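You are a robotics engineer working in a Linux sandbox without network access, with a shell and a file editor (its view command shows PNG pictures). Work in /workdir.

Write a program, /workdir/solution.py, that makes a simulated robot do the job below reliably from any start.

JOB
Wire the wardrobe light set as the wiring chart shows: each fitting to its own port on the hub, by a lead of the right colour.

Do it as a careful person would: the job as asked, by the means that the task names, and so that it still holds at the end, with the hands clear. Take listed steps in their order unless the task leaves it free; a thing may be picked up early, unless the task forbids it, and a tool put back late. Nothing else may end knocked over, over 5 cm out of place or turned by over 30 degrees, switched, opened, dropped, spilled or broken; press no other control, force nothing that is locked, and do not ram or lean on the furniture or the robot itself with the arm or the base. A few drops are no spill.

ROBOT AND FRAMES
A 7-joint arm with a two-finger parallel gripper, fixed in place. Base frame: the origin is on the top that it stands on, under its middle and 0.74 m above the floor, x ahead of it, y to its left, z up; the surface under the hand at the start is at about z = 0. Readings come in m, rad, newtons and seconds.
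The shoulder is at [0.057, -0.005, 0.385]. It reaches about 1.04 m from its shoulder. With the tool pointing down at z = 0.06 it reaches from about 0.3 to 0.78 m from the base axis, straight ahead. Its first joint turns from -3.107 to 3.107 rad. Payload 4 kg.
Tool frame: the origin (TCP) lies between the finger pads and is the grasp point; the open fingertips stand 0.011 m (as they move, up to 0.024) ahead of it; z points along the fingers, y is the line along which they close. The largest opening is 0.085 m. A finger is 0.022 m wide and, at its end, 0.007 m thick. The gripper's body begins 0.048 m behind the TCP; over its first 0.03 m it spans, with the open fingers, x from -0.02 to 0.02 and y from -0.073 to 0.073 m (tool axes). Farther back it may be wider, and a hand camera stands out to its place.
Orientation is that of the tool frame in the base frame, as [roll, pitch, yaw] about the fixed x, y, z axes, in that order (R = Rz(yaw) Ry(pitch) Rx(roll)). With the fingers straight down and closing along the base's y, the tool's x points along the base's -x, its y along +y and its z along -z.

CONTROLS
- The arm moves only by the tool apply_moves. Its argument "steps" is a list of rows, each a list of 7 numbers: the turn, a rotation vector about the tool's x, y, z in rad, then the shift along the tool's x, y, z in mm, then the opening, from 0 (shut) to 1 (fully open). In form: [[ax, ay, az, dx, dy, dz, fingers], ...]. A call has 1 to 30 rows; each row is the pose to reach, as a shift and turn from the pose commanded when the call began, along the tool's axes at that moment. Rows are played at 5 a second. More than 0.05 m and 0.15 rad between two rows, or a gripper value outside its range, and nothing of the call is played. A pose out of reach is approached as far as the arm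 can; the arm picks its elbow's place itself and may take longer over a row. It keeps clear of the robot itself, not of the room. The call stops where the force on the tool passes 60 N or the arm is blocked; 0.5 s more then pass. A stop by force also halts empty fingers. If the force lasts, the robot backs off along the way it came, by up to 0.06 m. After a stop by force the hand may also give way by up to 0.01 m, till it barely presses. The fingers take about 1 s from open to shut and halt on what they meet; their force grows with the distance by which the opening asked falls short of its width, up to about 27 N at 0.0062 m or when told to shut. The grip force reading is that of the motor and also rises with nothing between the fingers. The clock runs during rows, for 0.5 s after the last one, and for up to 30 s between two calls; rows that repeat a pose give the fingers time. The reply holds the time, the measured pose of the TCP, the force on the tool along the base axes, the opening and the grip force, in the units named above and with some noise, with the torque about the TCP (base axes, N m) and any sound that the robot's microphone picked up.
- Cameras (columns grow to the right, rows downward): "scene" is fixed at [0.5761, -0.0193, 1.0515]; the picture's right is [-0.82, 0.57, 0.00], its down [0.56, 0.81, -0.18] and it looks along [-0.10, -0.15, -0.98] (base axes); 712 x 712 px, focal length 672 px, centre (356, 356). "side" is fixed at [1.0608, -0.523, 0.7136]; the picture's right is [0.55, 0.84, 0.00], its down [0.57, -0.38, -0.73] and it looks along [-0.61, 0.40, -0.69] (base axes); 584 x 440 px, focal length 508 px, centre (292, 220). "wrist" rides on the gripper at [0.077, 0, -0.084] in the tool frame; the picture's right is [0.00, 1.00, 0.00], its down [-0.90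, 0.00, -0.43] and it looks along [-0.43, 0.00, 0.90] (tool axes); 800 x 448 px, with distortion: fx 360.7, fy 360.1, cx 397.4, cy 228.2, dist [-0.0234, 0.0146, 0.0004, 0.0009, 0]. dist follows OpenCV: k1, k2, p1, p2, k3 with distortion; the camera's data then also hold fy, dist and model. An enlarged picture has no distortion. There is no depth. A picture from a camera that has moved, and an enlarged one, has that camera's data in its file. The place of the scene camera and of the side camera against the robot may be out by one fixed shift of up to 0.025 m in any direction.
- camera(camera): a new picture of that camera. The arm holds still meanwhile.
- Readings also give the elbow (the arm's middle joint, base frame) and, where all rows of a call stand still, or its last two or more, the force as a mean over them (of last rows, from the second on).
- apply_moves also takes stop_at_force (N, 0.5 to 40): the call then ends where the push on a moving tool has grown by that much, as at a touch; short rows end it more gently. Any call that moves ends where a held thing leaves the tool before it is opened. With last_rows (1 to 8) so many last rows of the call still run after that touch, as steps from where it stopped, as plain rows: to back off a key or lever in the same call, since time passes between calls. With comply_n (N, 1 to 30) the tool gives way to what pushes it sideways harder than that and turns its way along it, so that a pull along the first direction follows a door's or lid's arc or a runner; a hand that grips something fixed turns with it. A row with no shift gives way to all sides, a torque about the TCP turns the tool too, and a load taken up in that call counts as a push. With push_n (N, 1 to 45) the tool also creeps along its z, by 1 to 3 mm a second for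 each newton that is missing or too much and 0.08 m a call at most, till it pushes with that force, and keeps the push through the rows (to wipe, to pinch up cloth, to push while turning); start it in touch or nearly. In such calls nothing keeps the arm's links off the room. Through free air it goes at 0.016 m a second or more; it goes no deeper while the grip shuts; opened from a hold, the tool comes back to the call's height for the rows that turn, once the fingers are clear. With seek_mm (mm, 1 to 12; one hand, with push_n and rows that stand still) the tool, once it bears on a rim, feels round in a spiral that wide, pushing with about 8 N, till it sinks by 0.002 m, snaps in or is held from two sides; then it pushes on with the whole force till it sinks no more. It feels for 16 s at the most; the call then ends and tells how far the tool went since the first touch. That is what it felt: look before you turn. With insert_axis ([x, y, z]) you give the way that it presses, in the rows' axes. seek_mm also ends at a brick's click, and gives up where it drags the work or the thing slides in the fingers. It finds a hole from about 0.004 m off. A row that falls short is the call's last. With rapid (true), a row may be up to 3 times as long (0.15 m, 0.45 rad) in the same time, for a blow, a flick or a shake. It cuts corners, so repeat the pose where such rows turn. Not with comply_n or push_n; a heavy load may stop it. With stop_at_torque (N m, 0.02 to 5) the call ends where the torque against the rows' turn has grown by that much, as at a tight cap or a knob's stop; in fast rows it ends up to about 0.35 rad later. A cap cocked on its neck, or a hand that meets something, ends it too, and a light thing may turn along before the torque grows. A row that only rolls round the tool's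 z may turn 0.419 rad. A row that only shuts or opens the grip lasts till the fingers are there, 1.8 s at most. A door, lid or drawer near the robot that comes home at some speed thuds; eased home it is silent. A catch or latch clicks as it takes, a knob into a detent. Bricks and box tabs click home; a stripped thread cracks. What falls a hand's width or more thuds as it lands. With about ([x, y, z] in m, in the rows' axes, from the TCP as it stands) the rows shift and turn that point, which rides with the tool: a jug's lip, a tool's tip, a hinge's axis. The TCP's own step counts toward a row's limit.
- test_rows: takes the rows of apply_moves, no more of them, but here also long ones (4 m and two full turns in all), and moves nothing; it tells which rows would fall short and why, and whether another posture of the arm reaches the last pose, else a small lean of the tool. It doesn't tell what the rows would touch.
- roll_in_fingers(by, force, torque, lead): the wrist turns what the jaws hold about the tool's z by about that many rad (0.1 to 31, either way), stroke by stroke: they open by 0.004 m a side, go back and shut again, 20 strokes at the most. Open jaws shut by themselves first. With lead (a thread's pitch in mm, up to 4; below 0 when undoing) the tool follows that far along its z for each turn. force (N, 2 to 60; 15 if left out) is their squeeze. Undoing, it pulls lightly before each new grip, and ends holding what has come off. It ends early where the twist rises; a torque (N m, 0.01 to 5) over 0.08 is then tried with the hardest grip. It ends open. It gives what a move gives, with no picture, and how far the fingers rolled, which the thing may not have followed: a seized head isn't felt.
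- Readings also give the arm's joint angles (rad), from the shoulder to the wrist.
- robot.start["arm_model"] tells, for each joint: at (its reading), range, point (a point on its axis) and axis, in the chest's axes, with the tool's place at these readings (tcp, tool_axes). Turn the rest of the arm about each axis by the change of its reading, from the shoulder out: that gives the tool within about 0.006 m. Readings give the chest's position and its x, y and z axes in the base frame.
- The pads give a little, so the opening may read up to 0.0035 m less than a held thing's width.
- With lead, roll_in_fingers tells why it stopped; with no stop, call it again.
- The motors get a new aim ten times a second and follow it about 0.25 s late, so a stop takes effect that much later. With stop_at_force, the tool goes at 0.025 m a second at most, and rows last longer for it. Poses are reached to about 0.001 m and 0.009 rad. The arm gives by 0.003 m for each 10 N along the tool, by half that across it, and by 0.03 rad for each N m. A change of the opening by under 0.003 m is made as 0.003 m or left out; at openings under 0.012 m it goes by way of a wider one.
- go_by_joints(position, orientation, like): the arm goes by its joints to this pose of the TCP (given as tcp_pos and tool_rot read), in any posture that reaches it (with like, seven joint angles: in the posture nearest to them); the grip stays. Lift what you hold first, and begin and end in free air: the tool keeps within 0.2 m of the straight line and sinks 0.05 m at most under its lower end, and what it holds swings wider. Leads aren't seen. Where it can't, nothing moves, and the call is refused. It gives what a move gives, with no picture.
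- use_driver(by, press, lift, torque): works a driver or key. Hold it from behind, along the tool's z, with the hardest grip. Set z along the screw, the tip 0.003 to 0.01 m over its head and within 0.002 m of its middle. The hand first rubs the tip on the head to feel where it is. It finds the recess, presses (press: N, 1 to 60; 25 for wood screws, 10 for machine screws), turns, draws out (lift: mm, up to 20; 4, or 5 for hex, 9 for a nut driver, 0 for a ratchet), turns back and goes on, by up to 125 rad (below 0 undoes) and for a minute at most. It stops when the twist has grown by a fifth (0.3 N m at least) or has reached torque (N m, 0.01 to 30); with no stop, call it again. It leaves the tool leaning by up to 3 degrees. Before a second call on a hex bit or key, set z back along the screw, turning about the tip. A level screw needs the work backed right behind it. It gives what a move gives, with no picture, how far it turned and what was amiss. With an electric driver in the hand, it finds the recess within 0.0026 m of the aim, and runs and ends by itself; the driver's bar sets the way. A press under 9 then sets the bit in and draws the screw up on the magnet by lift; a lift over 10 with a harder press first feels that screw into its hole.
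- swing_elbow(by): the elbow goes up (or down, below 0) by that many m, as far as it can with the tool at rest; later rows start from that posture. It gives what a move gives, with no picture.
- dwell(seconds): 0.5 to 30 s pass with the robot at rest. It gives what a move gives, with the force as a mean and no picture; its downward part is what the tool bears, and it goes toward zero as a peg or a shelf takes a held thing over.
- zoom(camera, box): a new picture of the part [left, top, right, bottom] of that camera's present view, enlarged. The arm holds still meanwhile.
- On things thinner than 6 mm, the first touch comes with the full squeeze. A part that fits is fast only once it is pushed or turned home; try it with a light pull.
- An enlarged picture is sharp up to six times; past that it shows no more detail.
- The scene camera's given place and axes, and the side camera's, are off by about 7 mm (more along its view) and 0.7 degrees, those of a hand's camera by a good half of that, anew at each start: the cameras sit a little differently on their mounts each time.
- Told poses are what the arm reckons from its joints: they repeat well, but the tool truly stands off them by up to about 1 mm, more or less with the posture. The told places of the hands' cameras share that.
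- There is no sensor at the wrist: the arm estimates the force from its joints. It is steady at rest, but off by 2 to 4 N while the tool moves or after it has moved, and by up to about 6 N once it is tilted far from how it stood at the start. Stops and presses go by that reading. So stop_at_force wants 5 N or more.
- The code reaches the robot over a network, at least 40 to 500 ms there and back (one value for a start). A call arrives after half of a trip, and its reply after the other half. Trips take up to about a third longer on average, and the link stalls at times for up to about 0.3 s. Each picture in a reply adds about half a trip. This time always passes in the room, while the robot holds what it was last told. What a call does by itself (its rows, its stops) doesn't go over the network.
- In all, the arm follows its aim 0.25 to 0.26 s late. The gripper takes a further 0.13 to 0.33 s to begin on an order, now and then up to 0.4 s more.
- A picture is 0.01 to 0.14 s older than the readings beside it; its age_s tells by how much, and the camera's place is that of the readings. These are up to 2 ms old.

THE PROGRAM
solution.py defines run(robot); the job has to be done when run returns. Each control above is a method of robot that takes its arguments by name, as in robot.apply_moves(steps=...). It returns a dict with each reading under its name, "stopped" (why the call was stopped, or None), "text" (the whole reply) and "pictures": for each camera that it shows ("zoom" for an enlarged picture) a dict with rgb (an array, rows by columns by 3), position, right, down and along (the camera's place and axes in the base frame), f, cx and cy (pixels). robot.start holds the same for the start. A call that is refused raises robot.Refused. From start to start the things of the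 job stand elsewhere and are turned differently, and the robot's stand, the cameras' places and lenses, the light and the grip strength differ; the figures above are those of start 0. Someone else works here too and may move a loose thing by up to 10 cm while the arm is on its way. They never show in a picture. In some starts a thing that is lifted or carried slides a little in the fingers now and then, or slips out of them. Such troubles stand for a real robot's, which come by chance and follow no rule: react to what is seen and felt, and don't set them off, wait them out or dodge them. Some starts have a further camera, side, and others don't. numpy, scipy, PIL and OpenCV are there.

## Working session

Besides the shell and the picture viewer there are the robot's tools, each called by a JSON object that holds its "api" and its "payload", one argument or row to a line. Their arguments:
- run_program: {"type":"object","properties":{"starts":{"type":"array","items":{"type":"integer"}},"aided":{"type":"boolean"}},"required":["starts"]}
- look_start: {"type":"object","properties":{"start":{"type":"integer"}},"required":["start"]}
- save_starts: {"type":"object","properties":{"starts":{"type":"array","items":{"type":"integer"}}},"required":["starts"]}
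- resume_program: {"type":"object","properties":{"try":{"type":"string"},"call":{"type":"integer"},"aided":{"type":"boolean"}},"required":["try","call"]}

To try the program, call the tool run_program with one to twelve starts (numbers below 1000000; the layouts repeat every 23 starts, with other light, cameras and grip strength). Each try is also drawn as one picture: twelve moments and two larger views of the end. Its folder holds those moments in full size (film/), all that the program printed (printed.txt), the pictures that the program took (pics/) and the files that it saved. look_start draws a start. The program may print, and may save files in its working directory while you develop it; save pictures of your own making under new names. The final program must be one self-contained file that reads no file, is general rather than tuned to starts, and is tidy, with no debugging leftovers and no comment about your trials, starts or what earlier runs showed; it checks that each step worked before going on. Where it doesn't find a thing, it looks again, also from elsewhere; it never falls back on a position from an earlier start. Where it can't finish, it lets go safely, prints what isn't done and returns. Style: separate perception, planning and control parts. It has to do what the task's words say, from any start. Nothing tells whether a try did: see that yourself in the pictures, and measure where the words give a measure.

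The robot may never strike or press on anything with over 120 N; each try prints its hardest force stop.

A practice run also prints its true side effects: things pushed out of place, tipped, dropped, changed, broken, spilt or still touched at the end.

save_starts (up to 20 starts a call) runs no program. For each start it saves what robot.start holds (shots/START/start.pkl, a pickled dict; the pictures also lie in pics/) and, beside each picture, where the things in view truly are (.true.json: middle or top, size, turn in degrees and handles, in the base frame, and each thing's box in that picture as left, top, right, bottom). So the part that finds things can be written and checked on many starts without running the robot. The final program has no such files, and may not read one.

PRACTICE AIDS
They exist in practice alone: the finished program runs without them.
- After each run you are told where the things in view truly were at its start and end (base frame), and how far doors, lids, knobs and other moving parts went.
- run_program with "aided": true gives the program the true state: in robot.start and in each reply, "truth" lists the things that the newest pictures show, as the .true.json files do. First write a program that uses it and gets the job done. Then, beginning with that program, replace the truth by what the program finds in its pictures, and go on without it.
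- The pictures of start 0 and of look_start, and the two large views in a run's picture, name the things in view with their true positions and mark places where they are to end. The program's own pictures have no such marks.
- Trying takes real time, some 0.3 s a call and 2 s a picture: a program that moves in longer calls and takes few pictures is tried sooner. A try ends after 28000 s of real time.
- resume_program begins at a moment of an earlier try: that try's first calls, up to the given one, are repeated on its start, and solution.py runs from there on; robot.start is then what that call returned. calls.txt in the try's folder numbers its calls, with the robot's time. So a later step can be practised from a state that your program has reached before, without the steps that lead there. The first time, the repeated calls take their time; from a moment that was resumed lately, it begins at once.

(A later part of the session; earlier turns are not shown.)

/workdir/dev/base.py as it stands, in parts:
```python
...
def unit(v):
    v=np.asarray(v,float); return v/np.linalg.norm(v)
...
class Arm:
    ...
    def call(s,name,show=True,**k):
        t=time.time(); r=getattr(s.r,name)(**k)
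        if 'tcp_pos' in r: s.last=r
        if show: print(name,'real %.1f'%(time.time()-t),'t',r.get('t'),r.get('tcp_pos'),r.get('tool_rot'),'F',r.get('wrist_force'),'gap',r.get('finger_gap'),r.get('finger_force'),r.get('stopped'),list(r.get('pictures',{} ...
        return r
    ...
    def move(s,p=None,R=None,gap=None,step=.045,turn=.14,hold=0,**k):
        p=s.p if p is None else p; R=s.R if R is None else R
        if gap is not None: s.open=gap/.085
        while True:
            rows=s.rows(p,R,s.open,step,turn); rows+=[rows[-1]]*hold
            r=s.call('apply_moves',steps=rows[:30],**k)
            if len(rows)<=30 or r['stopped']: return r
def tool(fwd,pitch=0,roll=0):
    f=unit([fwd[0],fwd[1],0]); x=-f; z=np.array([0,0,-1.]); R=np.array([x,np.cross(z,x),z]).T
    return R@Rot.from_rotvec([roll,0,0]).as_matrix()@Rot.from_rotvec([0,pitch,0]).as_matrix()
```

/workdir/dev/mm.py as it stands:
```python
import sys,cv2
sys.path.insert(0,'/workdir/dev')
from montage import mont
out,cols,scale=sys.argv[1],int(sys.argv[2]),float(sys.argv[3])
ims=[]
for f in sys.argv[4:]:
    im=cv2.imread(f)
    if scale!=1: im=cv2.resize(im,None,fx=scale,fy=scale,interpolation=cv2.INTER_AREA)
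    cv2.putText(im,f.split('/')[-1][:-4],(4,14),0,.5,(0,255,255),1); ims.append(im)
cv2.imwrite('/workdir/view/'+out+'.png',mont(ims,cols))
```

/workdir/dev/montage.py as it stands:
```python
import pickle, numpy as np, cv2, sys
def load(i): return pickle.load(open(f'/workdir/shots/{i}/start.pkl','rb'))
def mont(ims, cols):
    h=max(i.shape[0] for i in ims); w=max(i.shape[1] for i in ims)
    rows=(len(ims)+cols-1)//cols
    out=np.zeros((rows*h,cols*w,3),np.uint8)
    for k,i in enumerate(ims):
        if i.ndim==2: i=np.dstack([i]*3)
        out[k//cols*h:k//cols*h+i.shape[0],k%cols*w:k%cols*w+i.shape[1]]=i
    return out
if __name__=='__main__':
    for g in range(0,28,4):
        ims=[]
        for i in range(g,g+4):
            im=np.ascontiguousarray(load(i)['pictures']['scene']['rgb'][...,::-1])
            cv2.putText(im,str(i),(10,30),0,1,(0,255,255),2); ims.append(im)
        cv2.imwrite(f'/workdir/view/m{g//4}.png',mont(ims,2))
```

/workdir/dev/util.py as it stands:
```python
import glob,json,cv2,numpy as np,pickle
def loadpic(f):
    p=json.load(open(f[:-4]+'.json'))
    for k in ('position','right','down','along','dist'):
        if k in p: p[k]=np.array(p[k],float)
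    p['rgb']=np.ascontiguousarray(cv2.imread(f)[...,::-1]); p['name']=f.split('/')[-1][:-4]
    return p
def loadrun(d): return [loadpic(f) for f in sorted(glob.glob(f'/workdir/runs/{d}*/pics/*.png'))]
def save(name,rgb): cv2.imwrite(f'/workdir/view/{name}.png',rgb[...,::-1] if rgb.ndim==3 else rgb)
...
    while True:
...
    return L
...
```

```bash
cd /workdir; df -h . | tail -1
cat > dev/rec.py <<'E'


class _Rec:
    def __init__(s, robot):
        import pickle
        s._r = robot; s.start = robot.start; s.Refused = robot.Refused; s._f = open('rec.pkl', 'wb'); s._n = 0; s.calls = 0
        s._dump('start', {}, robot.start)

    def _dump(s, name, k, r):
        import pickle
        r = dict(r); r['pictures'] = {c: {a: b for a, b in p.items() if a != 'rgb'} for c, p in r.get('pictures', {}).items()}
        pickle.dump((name, k, r), s._f); s._f.flush()

    def __getattr__(s, name):
        def f(**k):
            r = getattr(s._r, name)(**k); s.calls += 1; s._dump(name, k, r); return r
        return f
E
cat >> dev/util.py <<'E'
def loadrec(d,images=False):
    d=sorted(glob.glob(f'/workdir/runs/{d}*'))[0]; f=open(d+'/rec.pkl','rb'); L=[]
    while True:
        try: L.append(pickle.load(f))
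        except Exception: break
    files=sorted([x for x in glob.glob(d+'/pics/*.png') if '/000_' not in x],key=lambda x:int(x.split('/')[-1].split('_')[0])); i=0
    for name,k,r in L:
        for c,p in r['pictures'].items():
            if name=='start': p['file']=f'{d}/pics/000_{c}.png'
            else: p['file']=files[i] if i<len(files) else None; i+=1
            if images: withrgb(p)
    return L
def withrgb(p):
    p['rgb']=np.ascontiguousarray(cv2.imread(p['file'])[...,::-1]); return p
E
cat > dev/e7.py <<'E'
def run(robot):
    import sys; sys.stdout=open('log.txt','w')
    robot=_Rec(robot); A=Arm(robot)
    o=np.array([.43943,-.30829,0]); u=unit([-1,.00246,0]); z=np.array([0,0,1.]); v=np.cross(z,u)
    def side(): robot.camera(camera='side')
    d=np.array([.5,-.866,0]); g=np.array([.543,-.245,0])-.003*d
    A.move(g+.08*z,tool(d),gap=.025)
    A.move(g+.025*z,tool(d),step=.02)
    A.move(gap=0)
    A.move(g+.2*z-.05*d,step=.03); side()
    A.move(g+.42*z-.05*d,step=.03); side(); robot.dwell(seconds=1); side()
    port=o-.085*u+.032*z; L=o+.1*u-.25*v
    A.move(L+.42*z,tool(port-L),step=.03); side()
    A.move(L+.36*z,step=.03); side()
    A.move(L+.5*(port-L)+.2*z,step=.03); side()
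    A.move(port-.04*v+.07*z,tool(v),step=.03); side()
    A.move(port-.035*v+.017*u+.0195*z,tool(v),step=.02); robot.camera(camera='scene')
    for i in range(7): A.call('apply_moves',steps=[[0,0,0,-3.5,0,0,0]]*2)
    A.call('apply_moves',steps=[[0,0,0,30,0,0,0]]*2)
    A.move(port-.1*v+.03*z,tool(v)); A.move(gap=.03); A.move(A.p+.2*z)
    for P,a,pitch,roll in (([.5,0,.2],-1.5,0,0),([.7,0,.1],-2.5,0,0),([.35,0,.1],-1.5,0,0),([.35,-.05,.3],-.5,0,0),([.5,-.05,.2],-.2,0,0),([.5,-.05,.2],.1,0,0),([.5,-.05,.2],.4,0,0),([.5,-.05,.2],.7,0,0),([.5,-.05,.2],-1,0,0),([.5,-.05,.2],-2.5,0,0),([.5,-.05,.2],-4,0,0),([.5,-.05,.2],-4,.4,0),([.5,-.05,.2],-4,0,.4),([.2,-.3,.3],-4,0,0),([.6,-.2,.3],-3,0,0)):
        A.move(P,tool([np.cos(a),np.sin(a)],pitch,roll))
    A.call('go_by_joints',position=[.5,-.05,.2],orientation=[3.14,0,3.14],like=[0,.6,.8,1.7,2.6,-1,0])
    for P,a,pitch,roll in (([.5,0,.2],1,0,0),([.7,0,.1],0,0,0),([.35,0,.1],-1.5,0,0)):
        A.move(P,tool([np.cos(a),np.sin(a)],pitch,roll))
    A.call('swing_elbow',by=-.05)
    A.call('go_by_joints',position=A.last['tcp_pos'],orientation=A.last['tool_rot'],like=[0,.6,.5,2.3,2.6,-.3,1.5])
    sys.stdout.flush()
E
cat dev/base.py dev/rec.py dev/e7.py > solution.py
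```

```text
/dev/vda        252G  1.7G   80G   3% /
```

{"api": "run_program", "payload": {
  "starts": [0],
  "aided": true
}}

```text
start 0: the program ran to its end; ended at 99 s after 51 calls; force stops 0; side effects: none; picture: runs/011_start0/film.png
truly, at the start (base frame, m): blue lead middle [0.738, -0.147, 0.003]; blue plug middle [0.771, -0.255, 0.006], turned -175.0 degrees; blue plug middle [0.707, -0.258, 0.006], turned 171.0 degrees; white lead middle [0.701, -0.24, 0.002]; white plug middle [0.755, -0.337, 0.006], turned -164.0 degrees; white plug middle [0.713, -0.35, 0.006], turned -164.0 degrees; red lead middle [0.507, -0.139, 0.002]; red plug middle [0.581, -0.223, 0.006], turned -150.0 degrees; red plug middle [0.543, -0.245, 0.006], turned -150.0 degrees; white lead middle [0.254, -0.148, 0.002]; white plug middle [0.246, -0.259, 0.006], turned 165.0 degrees; white plug middle [0.203, -0.247, 0.006], turned 165.0 degrees; blue lead middle [0.154, -0.228, 0.002]; blue plug middle [0.182, -0.336, 0.006], turned -177.0 degrees; blue plug middle [0.138, -0.339, 0.006], turned -177.0 degrees; white lead middle [-0.026, -0.2, 0.002]
truly, at the end (base frame, m): blue lead middle [0.738, -0.147, 0.003]; blue plug middle [0.771, -0.255, 0.006], turned -175.0 degrees; blue plug middle [0.707, -0.258, 0.006], turned 171.0 degrees; white lead middle [0.701, -0.24, 0.002]; white plug middle [0.755, -0.337, 0.006], turned -164.0 degrees; white plug middle [0.713, -0.35, 0.006], turned -164.0 degrees; red lead middle [0.387, -0.141, 0.003]; red plug middle [0.301, 0.005, 0.006], turned 32.0 degrees; red plug middle [0.546, -0.191, 0.008], turned -103.0 degrees; white lead middle [0.254, -0.148, 0.002]; white plug middle [0.246, -0.259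, 0.006], turned 165.0 degrees; white plug middle [0.203, -0.247, 0.006], turned 165.0 degrees; blue lead middle [0.154, -0.228, 0.002]; blue plug middle [0.182, -0.336, 0.006], turned -177.0 degrees; blue plug middle [0.138, -0.339, 0.006], turned -177.0 degrees; white lead middle [-0.026, -0.2, 0.002]
```

```bash
cd /workdir; python3 dev/mm.py a 4 .7 runs/011_start0/pics/*side.png; cd dev; cat > ikfit.py <<'E'
from base import *; from util import *
np.set_printoptions(precision=2,suppress=True,linewidth=170)
L=loadrec('011'); S=L[0][2]; m=S['arm_model']
C=np.array(S['chest axes']).T; c=np.array(S['chest position'])
pt=np.array(m['point'])@C.T+c; ax=np.array(m['axis'])@C.T; ax/=np.linalg.norm(ax,axis=1)[:,None]; at=np.array(m['at']); p0=C@m['tcp']+c; R0=Rot.from_euler('xyz',S['tool_rot']).as_matrix(); rng=np.array(m['range'])
def fk(q):
    R=np.eye(3);t=np.zeros(3);P=[];W=[]
    for i in range(7):
        P.append(R@pt[i]+t);W.append(R@ax[i]);r=Rot.from_rotvec(ax[i]*(q[i]-at[i])).as_matrix();t=t+R@(pt[i]-r@pt[i]);R=R@r
    p=R@p0+t;W=np.array(W);return p,R@R0,np.c_[np.cross(W,p-np.array(P)),W].T
def sim(q,p1,R1,n=40):
    pa,Ra,_=fk(q);w=Rot.from_matrix(Ra.T@R1).as_rotvec()
    for k in list(range(1,n+1))+[n,n]:
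        p,R,J=fk(q);e=np.r_[pa+(p1-pa)*k/n-p,Rot.from_matrix(Ra@Rot.from_rotvec(w*k/n).as_matrix()@R.T).as_rotvec()]
        q=q+np.linalg.pinv(J)@e
    return q
if __name__=='__main__':
  prev=S;A=[];b=[]
  for i,(n,k,r) in enumerate(L[1:]):
    if 'joint angles' not in r: continue
    q0=np.array(prev['joint angles']);q=np.array(r['joint angles']);p,R,J=fk(q)
    if n=='apply_moves' and k['steps'][0][3]==-3.5: print('push',q-q0,np.array(r['tcp_pos'])*1000,r['wrist_force'],r['moment'])
    else: print(n[:5],len(k.get('steps',[])),'%.1f'%(r['t']-prev['t']),q,(q-sim(q0,p,R))[[2,6]],'%.1f'%(np.linalg.norm(p-r['tcp_pos'])*1000),[l[:90] for l in r['text'].split('\n') if not l.startswith(('t:','tcp','tool_rot','wrist_f','moment','finger','joint','elbow','chest','mean'))])
    prev=r
E
python3 ikfit.py
```

```text
apply 8 2.3 [-0.85  1.08 -0.7   1.49  0.83  0.88  1.96] [0. 0.] 0.2 []
apply 3 1.3 [-0.81  1.17 -0.64  1.49  0.89  0.79  1.92] [0. 0.] 0.1 []
apply 1 1.6 [-0.81  1.17 -0.64  1.49  0.89  0.79  1.92] [0. 0.] 0.8 []
apply 7 2.9 [-0.88  0.84 -0.83  1.6   0.7   1.02  1.94] [-0.01 -0.  ] 0.9 []
apply 8 2.8 [-0.9   0.61 -0.94  1.2   0.49  1.55  2.14] [0.02 0.01] 0.6 []
dwell 0 2.1 [-0.9   0.61 -0.94  1.2   0.49  1.55  2.14] [-0. -0.] 0.2 []
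apply 8 3.6 [-1.5  -0.06 -1.2   1.83 -0.06  1.33  2.52] [-0.02  0.01] 0.4 []
apply 3 1.9 [-1.39  0.09 -1.24  1.99  0.09  1.12  2.31] [0.01 0.  ] 0.1 []
apply 8 3.5 [-1.03  0.67 -0.85  1.87  0.64  0.9   2.07] [-0.01 -0.01] 0.5 []
apply 6 2.3 [-0.83  0.98 -0.54  1.51  0.62  0.83  1.62] [0.01 0.  ] 0.6 []
apply 3 1.8 [-0.84  1.05 -0.49  1.56  0.67  0.71  1.6 ] [0. 0.] 0.1 []
push [-0.    0.   -0.   -0.01  0.    0.01  0.01] [ 508.3 -276.2   52.1] [0.2, 0.8, -0.4] [-0.14, 0.08, -0.05]
push [-0.01  0.   -0.   -0.01 -0.    0.01  0.01] [ 508.1 -280.    52. ] [0.7, 0.8, 0.3] [-0.12, 0.16, -0.12]
push [-0.01  0.   -0.   -0.01  0.    0.01  0.01] [ 507.8 -283.8   52. ] [-0.4, -0.4, -0.5] [0.02, -0.03, -0.1]
push [-0.01  0.   -0.   -0.01 -0.    0.01  0.01] [ 508.3 -285.1   52.1] [-0.7, 3.6, 0.9] [0.06, -0.19, -0.13]
push [-0.01  0.   -0.01 -0.01 -0.01  0.01  0.01] [ 508.3 -285.2   52. ] [-2.0, 8.5, 2.6] [0.14, -0.21, -0.16]
push [-0.    0.   -0.   -0.01 -0.    0.01  0.01] [ 508.8 -285.4   51.7] [-3.1, 11.4, 2.7] [0.31, -0.2, -0.18]
push [-0.01  0.   -0.01 -0.   -0.    0.01  0.01] [ 508.7 -285.5   51.9] [-3.6, 15.0, 2.8] [0.29, -0.29, -0.16]
apply 2 1.2 [-0.83  1.04 -0.49  1.57  0.67  0.7   1.59] [0. 0.] 0.8 []
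apply 2 1.3 [-0.71  1.01 -0.48  1.62  0.66  0.68  1.47] [0. 0.] 0.7 []
apply 1 1.5 [-0.71  1.01 -0.48  1.62  0.66  0.68  1.47] [0. 0.] 0.8 []
apply 5 1.9 [-0.81  0.71 -0.68  1.48  0.47  1.11  1.62] [-0.01 -0.01] 0.8 []
apply 5 2.0 [-0.41  0.67 -0.63  1.81  0.52  0.84  1.17] [0.01 0.01] 0.9 []
apply 8 2.3 [-0.13  1.13 -0.32  1.02  0.34  1.05  0.45] [-0.01 -0.01] 1.6 []
apply 8 3.2 [-0.17  0.67 -0.21  2.38  0.88  0.16  0.78] [0.01 0.02] 0.7 []
apply 8 2.6 [-1.24  0.42 -1.39  2.09  0.49  1.02  2.24] [-0.04 -0.05] 0.4 []
apply 5 1.9 [-0.73  0.84 -1.02  1.79  0.85  1.02  2.3 ] [0.01 0.  ] 0.4 []
apply 3 2.2 [-0.76  0.88 -1.09  1.79  0.9   1.07  2.57] [0. 0.] 0.5 []
apply 3 1.3 [-0.79  0.93 -1.17  1.79  0.95  1.12  2.82] [-0.01 -0.01] 0.6 []
apply 3 1.4 [-0.81  0.99 -1.26  1.79  1.03  1.2   3.06] [-0.04 -0.02] 0.3 []
apply 13 3.4 [-0.67  0.77 -0.9   1.79  0.74  0.95  1.59] [0.01 0.  ] 0.8 []
apply 11 3.0 [-0.46  0.64 -0.52  1.8   0.42  0.81  0.38] [-0.01 -0.  ] 0.8 []
apply 11 3.0 [-0.17  0.58 -0.08  1.81  0.07  0.76 -0.8 ] [0.02 0.02] 1.0 []
apply 3 1.4 [ 0.38  0.51  0.36  2.11  0.44  0.34 -1.34] [-0. -0.] 0.5 []
apply 4 1.8 [-0.76  0.59 -0.56  2.06 -0.12  0.35 -0.44] [0.07 0.14] 0.6 []
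apply 9 3.4 [-1.45  0.22 -0.37  2.01  0.1   0.94  0.16] [0.02 0.01] 0.2 []
apply 10 2.9 [-0.63  0.79 -0.59  1.15  0.43  1.32  0.22] [0. 0.] 1.2 []
go_by 0 8.5 [ 0.25  0.61  0.54  1.83  2.72 -0.82  0.51] [ 1.78 -1.88] 1.0 []
apply 8 2.4 [ 0.3   0.59  0.44  1.84  2.79 -0.79  1.32] [0.18 0.13] 0.9 []
apply 8 2.5 [ 0.26  1.16  0.64  1.05  2.49 -1.12  0.35] [0.01 0.01] 0.8 []
apply 11 3.0 [ 0.52  0.75  0.74  2.4   1.81 -0.5  -0.14] [-0.02 -0.01] 0.5 []
swing 0 1.5 [ 0.69  0.89  1.02  2.4   1.75 -0.74 -0.06] [0.28 0.08] 0.1 []
go_by 0 5.1 [-0.44  0.75 -0.6   2.37  1.3   0.41  0.34] [-1.62  0.41] 0.8 []
```

View /workdir/view/a.png

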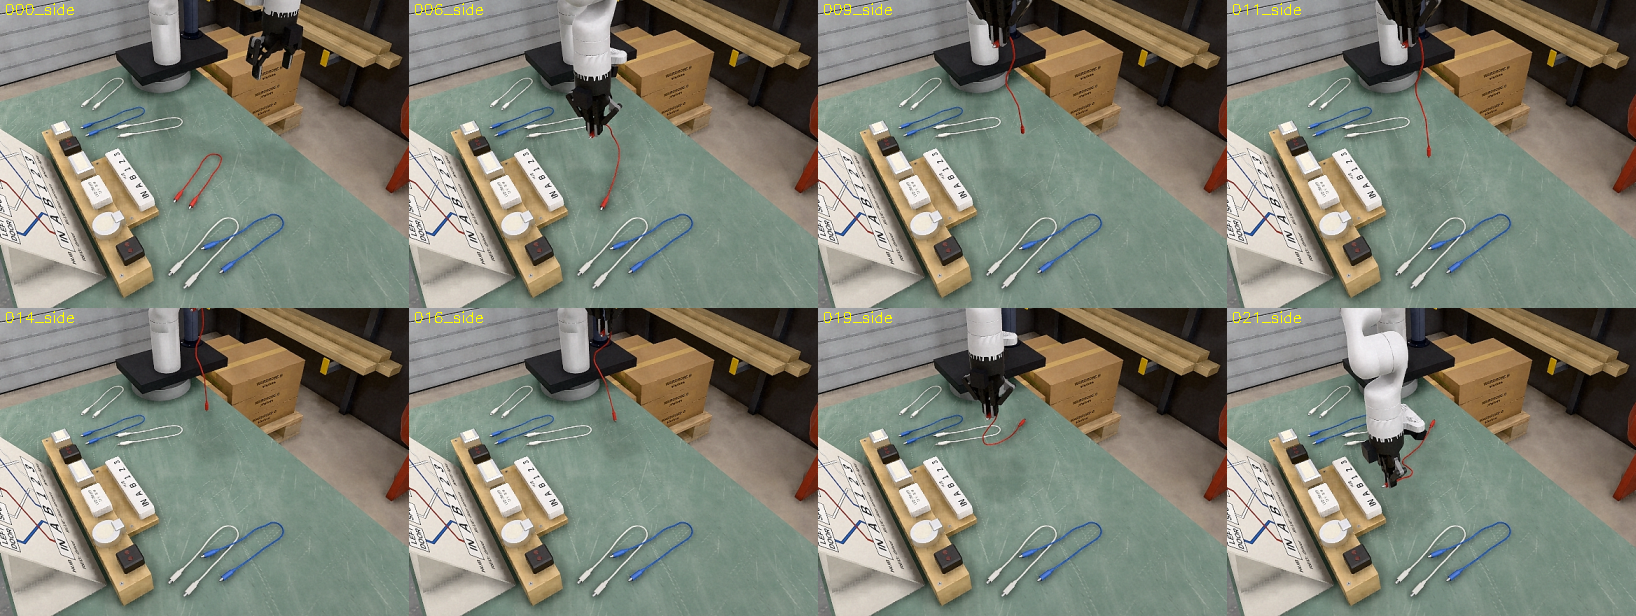

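```bash
cd /workdir/dev
cat > kfit.py <<'E'
from ikfit import *
from scipy.optimize import least_squares
P=[r for n,k,r in L if n=='apply_moves' and k['steps'][0][3]==-3.5]
a,b=P[3],P[6];q=np.array(b['joint angles']);p,R,J=fk(q)
Ra=Rot.from_euler('xyz',a['tool_rot']);Rb=Rot.from_euler('xyz',b['tool_rot'])
d=np.r_[np.array(b['tcp_pos'])-a['tcp_pos']+R[:,0]*.0105,(Rb*Ra.inv()).as_rotvec()]
F=np.array(b['wrist_force'])-a['wrist_force'];W=np.r_[F,np.cross(R@[-.023,0,.0195],F)]
print(d*1000,W)
for name,f in (('one',lambda x:np.full(7,x[0])),('two',lambda x:np.r_[[x[0]]*4,[x[1]]*3])):
    s=least_squares(lambda x:(J@np.diag(f(x))@J.T@W-d)*[1,1,1,.3,.3,.3]*1000,[.001,.001]);print(name,1/s.x,s.fun,J@np.diag(f(s.x))@J.T@W*1000)
dq=q-sim(np.array(a['joint angles']),fk(np.array(a['joint angles']))[0]-R[:,0]*.0105,fk(np.array(a['joint angles']))[1]);print(dq*1000,J.T@W,J.T@W/dq)
print([r['tcp_pos'] for n,k,r in L[1:4]])
E
python3 kfit.py
```

```text
[ 0.33 10.1   0.06 16.99  3.26  6.05] [-2.9  11.4   1.9   0.19  0.06 -0.06]
one [ 697.3 1000. ] [-0.88 -0.53 -2.38 -1.31  0.8   0.96] [-0.55  9.56 -2.32 12.61  5.91  9.25]
two [748.11 386.93] [-1.27 -0.48 -2.2  -0.89  1.11  0.07] [-0.94  9.62 -2.15 14.02  6.96  6.27]
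[ 3.24  1.59 -9.29  6.64 -9.16  4.04 -0.2 ] [ 4.22  2.74 -3.93  5.17 -2.52  1.27 -0.07] [1302.91 1725.83  423.71  778.12  275.5   314.32  333.45]
[[0.5417, -0.2426, 0.0793], [0.5414, -0.2418, 0.0254], [0.5417, -0.2423, 0.0256]]
```

```bash
cd /workdir/dev; mkdir -p src; cat > src/10_base.py <<'E'
"""Wire the wardrobe light set as its chart shows.

Perception finds the kit, reads the chart and locates plugs and cords.
Planning chooses grasps, places and arm paths that keep clear of the room.
Control moves the arm, picks plugs up and pushes them home.
Lengths are in metres, angles in radians and forces in newtons.
"""
import itertools
from dataclasses import dataclass, field

import cv2
import numpy as np
from scipy import ndimage
from scipy.optimize import least_squares, linear_sum_assignment
from scipy.spatial import cKDTree
from scipy.spatial.transform import Rotation

MM = 0.001
UP = np.array([0.0, 0.0, 1.0])

# The kit's frame: origin on the table under the middle of the hub's front face,
# x along the row of ports, y the way that plugs go in, z up.
HUB_NAMES = ("IN", "A", "B", "1", "2", "3")
FITTING_NAMES = ("LEFT DOOR", "SPOT", "DRIVER", "DRAWER", "RIGHT DOOR", "HINGE")
PORT_NAMES = HUB_NAMES + FITTING_NAMES
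PORTS = MM * np.array([[x, 0, 32] for x in (-85, -51, -17, 17, 51, 85)]
                      + [[x, 90, 75] for x in (-225, -140, -40, 65, 150, 228)])
PORT_RADIUS = 3.2 * MM
PLATE_BOX = MM * np.array([[-125, 0, 0], [125, 90, 18]])
HUB_BOX = MM * np.array([[-106, 0, 18], [106, 40, 46]])
BATTEN_BOX = MM * np.array([[-268, 90, 0], [268, 157, 63]])
FITTING_BOXES = [MM * np.array([[x - half, 90, 63], [x + half, 90 + depth, 88]])
                 for x, half, depth in zip(PORTS[6:, 0] / MM, (19, 29, 39, 35, 19, 22), (40, 64, 46, 44, 40, 40))]
DARK_FITTINGS = (0, 4)

# The chart leans back behind the kit; places on it are (across, up its slope).
CHART_FOOT = MM * np.array([0, 167, 0])
CHART_SLOPE = np.array([0.0, np.sin(0.49), np.cos(0.49)])
CHART_HALF_WIDTH, CHART_LENGTH = 210 * MM, 306 * MM
CHART_FITTING_ENDS = np.c_[0.762 * PORTS[6:, 0], np.full(6, 216 * MM)]
CHART_HUB_ENDS = np.c_[1.553 * PORTS[:6, 0], np.full(6, 140 * MM)]

# A plug, measured along its axis from the middle of its body toward the pin.
BODY_HALF, BODY_RADIUS = 13 * MM, 5.5 * MM
PIN_TIP, PIN_RADIUS = 22 * MM, 2.75 * MM
TAIL_END, TAIL_RADII = -23 * MM, (4.2 * MM, 2.9 * MM)
CORD_RADIUS, CORD_LENGTH = 2 * MM, 0.35
COLOURS = ("red", "blue", "white")

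# The robot's own stand, in the base frame.
STAND_BOX = np.array([[-0.10, -0.135, 0.0], [0.135, 0.235, 0.105]])
POLE_BOX = np.array([[-0.10, 0.125, 0.1], [-0.005, 0.225, 1.3]])


# ----------------------------------------------------------------------------
# Geometry
# ----------------------------------------------------------------------------

def norm(v):
    return np.linalg.norm(v, axis=-1)


def unit(v):
    v = np.asarray(v, float)
    return v / np.maximum(norm(v), 1e-12)[..., None]


def level(v):
    """The horizontal unit vector along v."""
    return unit([v[0], v[1], 0.0])


def heading(angle):
    return np.array([np.cos(angle), np.sin(angle), 0.0])


def at_height(xy, z):
    xy = np.asarray(xy, float)[..., :2]
    return np.concatenate([xy, np.full(xy.shape[:-1] + (1,), z)], -1)


def turn(rotvec):
    return Rotation.from_rotvec(rotvec).as_matrix()


def turn_vector(rot):
    return Rotation.from_matrix(rot).as_rotvec()


def box_corners(box):
    return np.array(list(itertools.product(*box.T)))


def box_distance(points, box):
    """Signed distance of points from a box given by its low and high corner."""
    outside = np.maximum(box[0] - points, points - box[1])
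    return norm(np.maximum(outside, 0)) + np.minimum(outside.max(-1), 0)


def lattice(xs, ys):
    return np.stack(np.meshgrid(xs, ys), -1)


@dataclass(eq=False)
class Pose:
    pos: np.ndarray
    rot: np.ndarray

    def outer(self, points):
        return np.asarray(points) @ self.rot.T + self.pos

    def inner(self, points):
        return (np.asarray(points) - self.pos) @ self.rot

    def shifted(self, by):
        return Pose(self.pos + by, self.rot)

    def toward(self, other, share):
        swing = turn_vector(self.rot.T @ other.rot)
        return Pose(self.pos + share * (other.pos - self.pos), self.rot @ turn(share * swing))

    def angle_to(self, other):
        return norm(turn_vector(self.rot.T @ other.rot))


def chart_frame(kit):
    across = np.array([1.0, 0.0, 0.0])
    return Pose(kit.outer(CHART_FOOT), kit.rot @ np.c_[across, CHART_SLOPE, np.cross(across, CHART_SLOPE)])


class Setback(Exception):
    """A step did not work; the robot can look again and try something else."""


E
cat > src/20_picture.py <<'E'
# ----------------------------------------------------------------------------
# Perception: pictures
# ----------------------------------------------------------------------------

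def bilinear(image, xy):
    """Values of an image at points (x, y), given in an array of any shape."""
    flat = np.asarray(xy, np.float32).reshape(-1, 2)
    rows = np.pad(flat, ((0, -len(flat) % 256), (0, 0))).reshape(-1, 256, 2)
    values = cv2.remap(image, rows, None, cv2.INTER_LINEAR)
    return values.reshape((-1,) + image.shape[2:])[:len(flat)].reshape(np.shape(xy)[:-1] + image.shape[2:])


def ramp(x, zero, one):
    return np.clip((x - zero) / (one - zero), 0, 1)


def disc(radius):
    return cv2.getStructuringElement(cv2.MORPH_ELLIPSE, (2 * int(radius) + 1,) * 2)


class Picture:
    """A picture with its camera; for the hand's camera also the finger gap at the time."""

    def __init__(self, data, gap=None):
        left, _, right = np.linalg.svd(np.array([data["right"], data["down"], data["along"]], float).T)
        self.told = self.camera = Pose(np.array(data["position"], float), left @ right)
        self.rgb = np.asarray(data["rgb"], np.float32)
        self.focal = np.array([data["f"], data.get("fy", data["f"])])
        self.centre = np.array([data["cx"], data["cy"]]) - 0.5
        self.dist = np.array(data.get("dist", np.zeros(5)), float)
        self.gap = gap

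    def remount(self, error):
        """Correct the camera's told pose by a turn and a shift along its own axes."""
        self.camera = Pose(self.told.outer(error[3:]), self.told.rot @ turn(error[:3]))
        return self

    def project(self, points):
        local = self.camera.inner(points)
        depth = np.maximum(local[..., 2], 1e-3)
        x, y = np.clip(local[..., 0] / depth, -4, 4), np.clip(local[..., 1] / depth, -4, 4)
        if self.dist.any():
            k1, k2, p1, p2, k3 = self.dist
            r2 = np.minimum(x * x + y * y, 2.5)
            radial = 1 + r2 * (k1 + r2 * (k2 + r2 * k3))
            x, y = (x * radial + 2 * p1 * x * y + p2 * (r2 + 2 * x * x),
                    y * radial + 2 * p2 * x * y + p1 * (r2 + 2 * y * y))
        return np.stack([x, y], -1) * self.focal + self.centre

    def sample(self, points, image=None):
        return bilinear(self.rgb if image is None else image, self.project(points))

    def pixel_size(self, points):
        return norm(points - self.camera.pos) / self.focal[0]

    def box_mask(self, corners):
        """Where a box, given by its corners, shows in the picture."""
        shares = np.linspace(0, 1, 12)[:, None, None, None]
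        points = (corners[:, None] * shares + corners[None] * (1 - shares)).reshape(-1, 3)
        points = points[self.camera.inner(points)[:, 2] > 0.03]
        mask = np.zeros(self.rgb.shape[:2], np.uint8)
        if len(points) > 2:
            cv2.fillConvexPoly(mask, cv2.convexHull(np.int32(np.round(self.project(points)))), 1)
        return mask > 0

    def open_view(self):
        """1 where the gripper does not hide the scene."""
        height, width = self.rgb.shape[:2]
        if self.gap is None:
            return np.ones((height, width), np.float32)
        rays = (lattice(np.arange(width), np.arange(height)) - self.centre) / self.focal
        return np.float32(~behind_gripper(rays, self.gap))

    def hues(self):
        """Log ratios of red and of blue to green, and the log brightness."""
        red, green, blue = cv2.split(np.log(cv2.GaussianBlur(self.rgb, (0, 0), 0.6) + 10))
        return red - green, blue - green, (red + green + blue) / 3


def behind_gripper(rays, gap):
    """Whether rays (x, y at unit depth) of the hand's camera may meet the gripper."""
    across, down = np.abs(rays[..., 0]), rays[..., 1]
    tips = 0.02 + 0.08 * (gap / 0.085) ** 2
    outer_edge = 4.6 * gap + 0.2 + 0.5 * (down - tips) + 4 * np.maximum(down - 0.3, 0)
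    return (down > tips) & (across > 3.7 * gap - 0.04) & (across < outer_edge)


E
cat > src/30_kit.py <<'E'
# ----------------------------------------------------------------------------
# Perception: the kit and its chart
# ----------------------------------------------------------------------------

def material_maps(picture):
    """Per material, 1 where a pixel looks like it, down to -1 where not, 0 where hidden."""
    red, blue, bright = picture.hues()
    view = picture.open_view()
    table = ramp(red, -0.08, -0.15) * ramp(blue, 0.2, 0.1)
    usual = np.median(bright[table * view > 0.5]) if (table * view).mean() > 0.03 else np.median(bright)
    maps = {"table": table,
            "wood": ramp(blue, -0.2, -0.3) * ramp(red, 0.0, 0.06),
            "white": ramp(bright - usual, 0.15, 0.3) * ramp(np.abs(red), 0.13, 0.08) * ramp(blue, -0.25, -0.18),
            "dark": ramp(bright - usual, -0.3, -0.5)}
    return {name: np.float32((1.3 * share - 0.3 - 0.7 * table * (name != "table")) * view)
            for name, share in maps.items()}


def kit_swatches():
    """Points on and round the kit, each set with its material and weight."""
    def points(xs, ys, z):
        return MM * at_height(lattice(xs, ys).reshape(-1, 2), z)

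    def tops(fittings):
        return np.vstack([points(PORTS[6 + k, 0] / MM + np.array([-11, 0, 11]), [100, 120], 88) for k in fittings])

    between = [-257, -190, -95, 14, 116, 187, 259]
    return [("white", 2, points(np.arange(-102, 103, 34), [6, 20, 34], 46)),
            ("white", 2, tops(k for k in range(6) if k not in DARK_FITTINGS)),
            ("dark", 1, tops(DARK_FITTINGS)),
            ("wood", 2, points(between, [98, 122, 148], 63)),
            ("wood", 1, points([-118, 118], [10, 30, 50, 70], 18)),
            ("table", 1, np.vstack([points(np.arange(-120, 121, 30), [-22], 0),
                                    points([-250, -200, -150, 150, 200, 250], [10, 50], 0)]))]


def locate_kit(pictures, near=None):
    """The kit's pose to a few millimetres, and how well it matches the pictures (at most 1)."""
    swatches = kit_swatches()
    maps = [material_maps(picture) for picture in pictures]

    def best_of(middle, span, step, angles):
        offsets = np.arange(-span, span + step / 2, step)
        places = at_height(middle[:2] + lattice(offsets, offsets).reshape(-1, 2), 0)
        if len(places) > 2000:
            hub_white = sum(p.sample(places + 0.046 * UP, cv2.dilate(m["white"], disc(0.03 * p.focal[0]))) > 0.3
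                            for p, m in zip(pictures, maps))
            near_wood = sum(p.sample(places + 0.018 * UP, cv2.dilate(m["wood"], disc(0.07 * p.focal[0]))) > 0.3
                            for p, m in zip(pictures, maps))
            places = places[np.argsort(-hub_white * near_wood, kind="stable")[:max(1, np.count_nonzero(hub_white * near_wood))]]
        scores = np.zeros((len(angles), len(places)))
        for row, angle in zip(scores, angles):
            for material, weight, points in swatches:
                world = places[:, None] + points @ turn(angle * UP).T
                for picture, materials in zip(pictures, maps):
                    row += weight * picture.sample(world, materials[material]).mean(1)
        i, j = np.unravel_index(scores.argmax(), scores.shape)
        return places[j], angles[i], scores[i, j] / len(pictures) / sum(s[1] for s in swatches)

    if near is None:
        place, angle, _ = best_of(np.array([0.2, 0.0]), 0.85, 0.014, np.arange(0, 2 * np.pi, 0.1))
    else:
        angle = np.arctan2(near.rot[1, 0], near.rot[0, 0])
        place, angle, _ = best_of(near.pos, 0.07, 0.007, angle + np.linspace(-0.12, 0.12, 7))
    place, angle, score = best_of(place, 0.016, 0.002, angle + np.linspace(-0.07, 0.07, 15))
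    return Pose(place, turn(angle * UP)), score


E
cat > lib.py <<'E'
import glob
exec(''.join(open(f).read() for f in sorted(glob.glob('/workdir/dev/src/*.py'))))
from util import *; from montage import load,mont
import time
np.set_printoptions(precision=3,suppress=True,linewidth=170)
E
cat > t_kit.py <<'E'
from lib import *
K={}
for i in range(28):
    s=load(i);t=time.time();p=Picture(s['pictures']['scene']);k,sc=locate_kit([p]);t=time.time()-t;K[i]=(k.pos,k.rot)
    o=''
    for c in ('scene','wrist'):
        q=Picture(s['pictures'][c]);r,b,l=q.hues();m=(r<-.1)&(b<.1)&(l>4);o+=f' {c} {np.median(r[m]):.2f} {np.median(b[m]):.2f} {np.exp(np.median(l[m])):.0f}'
    print(i,k.pos[:2],'%.0f %.2f %.1fs'%(np.degrees(np.arctan2(k.rot[1,1],k.rot[0,1])),sc,t),o)
pickle.dump(K,open('kits.pkl','wb'))
E
python3 t_kit.py
```

```text
0 [ 0.438 -0.324] -91 0.99 0.9s  scene -0.16 -0.09 132 wrist -0.13 -0.09 155
1 [0.444 0.212] 134 0.96 0.8s  scene -0.17 -0.09 145 wrist -0.12 -0.12 122
2 [0.508 0.258] -88 0.82 0.8s  scene -0.14 -0.10 151 wrist -0.12 -0.11 134
3 [ 0.252 -0.1  ] -43 0.92 0.8s  scene -0.15 -0.09 122 wrist -0.15 -0.08 176
4 [ 0.296 -0.136] -44 0.95 0.9s  scene -0.15 -0.15 128 wrist -0.14 -0.12 154
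5 [0.336 0.42 ] -0 0.89 1.0s  scene -0.14 -0.11 137 wrist -0.14 -0.13 123
6 [ 0.504 -0.182] -136 0.99 0.9s  scene -0.19 -0.08 136 wrist -0.17 -0.08 147
7 [0.316 0.438] -1 0.94 0.8s  scene -0.14 -0.08 139 wrist -0.14 -0.10 138
8 [ 0.284 -0.116] -46 0.96 1.1s  scene -0.13 -0.10 135 wrist -0.15 -0.07 142
9 [0.288 0.44 ] -2 0.88 1.1s  scene -0.11 -0.14 136 wrist -0.14 -0.10 132
10 [ 0.436 -0.156] -136 0.82 1.3s  scene -0.15 -0.08 145 wrist -0.12 -0.11 145
11 [0.304 0.454] -1 0.83 0.9s  scene -0.16 -0.10 142 wrist -0.16 -0.08 145
12 [0.482 0.106] 135 0.93 0.9s  scene -0.13 -0.10 140 wrist -0.12 -0.11 164
13 [0.508 0.218] -92 0.90 0.8s  scene -0.13 -0.09 145 wrist -0.17 -0.07 161
14 [0.46  0.132] 136 0.92 0.6s  scene -0.19 -0.06 126 wrist -0.24 -0.04 154
15 [0.312 0.054] -0 0.64 0.5s  scene -0.11 -0.12 155 wrist -0.12 -0.10 160
16 [0.328 0.   ] -2 0.94 0.9s  scene -0.14 -0.12 144 wrist -0.18 -0.08 124
17 [0.336 0.456] 2 0.83 1.2s  scene -0.11 -0.15 130 wrist -0.14 -0.13 126
18 [ 0.416 -0.318] -92 0.91 0.9s  scene -0.14 -0.11 122 wrist -0.12 -0.10 139
19 [0.318 0.454] -1 0.98 0.8s  scene -0.14 -0.09 131 wrist -0.12 -0.10 141
20 [0.484 0.144] 136 0.82 1.4s  scene -0.11 -0.14 134 wrist -0.11 -0.12 157
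21 [0.434 0.12 ] 134 0.92 0.9s  scene -0.15 -0.09 142 wrist -0.16 -0.07 173
22 [0.306 0.448] 2 0.85 0.8s  scene -0.13 -0.12 145 wrist -0.12 -0.14 133
23 [ 0.44 -0.32] -91 0.95 0.8s  scene -0.13 -0.11 158 wrist -0.13 -0.11 154
24 [0.442 0.196] 135 0.97 0.8s  scene -0.15 -0.09 126 wrist -0.19 -0.06 157
25 [0.506 0.222] -89 0.88 0.8s  scene -0.16 -0.10 129 wrist -0.12 -0.13 145
26 [ 0.234 -0.116] -43 0.74 0.6s  scene -0.13 -0.10 165 wrist -0.12 -0.09 145
27 [ 0.32  -0.108] -46 0.93 0.8s  scene -0.17 -0.08 127 wrist -0.12 -0.09 144
```

```bash
cd /workdir/dev
cat > t2.py <<'E'
from lib import *
K=pickle.load(open('kits.pkl','rb'));ims=[]
for i in (0,1,2,4,5,7,9,11,12,13,14,16,17,21,23,24):
    p=Picture(load(i)['pictures']['scene']);c=chart_frame(Pose(*K[i]))
    g=at_height(lattice(np.arange(-250,250,1.4),np.arange(320,60,-1.4))*MM,0);im=np.uint8(p.sample(c.outer(g)))
    for e in np.r_[CHART_FITTING_ENDS,CHART_HUB_ENDS]/MM: cv2.circle(im,(int((e[0]+250)/1.4),int((320-e[1])/1.4)),2,(0,255,0),-1)
    ims.append(im)
top=mont(ims,4)
L=loadrec('011',True);ims=[]
S=np.array([[0,0,-75,36],[0,42,-75,24],[0,-42,-75,24],[0,0,-120,42],[0,0,-165,46],[85,0,-100,30],[62,25,-160,28],[62,-25,-160,28],[-52,0,-85,34]])*MM
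import base
for f,pos,rot in (('004_start0/pics/009_zoom.png',[.4529,-.2939,.0802],[3.141,0,1.622]),('006_start0/pics/057_zoom.png',[.525,-.2989,.1323],[3.141,-.003,1.567])):
    p=Picture(loadpic('/workdir/runs/'+f));T=Pose(np.array(pos),Rotation.from_euler('xyz',rot).as_matrix());im=np.uint8(p.rgb)
    ref=p.project(np.array([.52443,-.30829,.032]))
    p.camera=p.camera.shifted(np.array([-.002,.016,-.004]))
    for s in S:
        X=T.outer(s[:3]);cv2.circle(im,tuple(np.int32(p.project(X)).tolist()),int(s[3]/p.pixel_size(X)),(255,255,0))
    cv2.circle(im,tuple(np.int32(p.project(T.pos)).tolist()),2,(255,0,255),-1)
    ims.append(im[:400,50:400])
for p in pickle.load(open('survey.pkl','rb')):
    if p['name'] in('091_wrist','094_wrist'):
        q=Picture(p);im=np.uint8(q.sample(at_height(lattice(np.arange(-200,200,1.12),np.arange(200,-248,-1.12))*MM,.1)))
        for x in range(0,400,89): cv2.line(im,(x,0),(x,400),(255,255,0));cv2.line(im,(0,x),(400,x),(255,255,0))
        ims.append(im[:400,:350])
b=np.hstack(ims);save('a',np.vstack([top[:,:1400],b[:,:1400]]))
E
python3 t2.py
```

```text
(no output)
```

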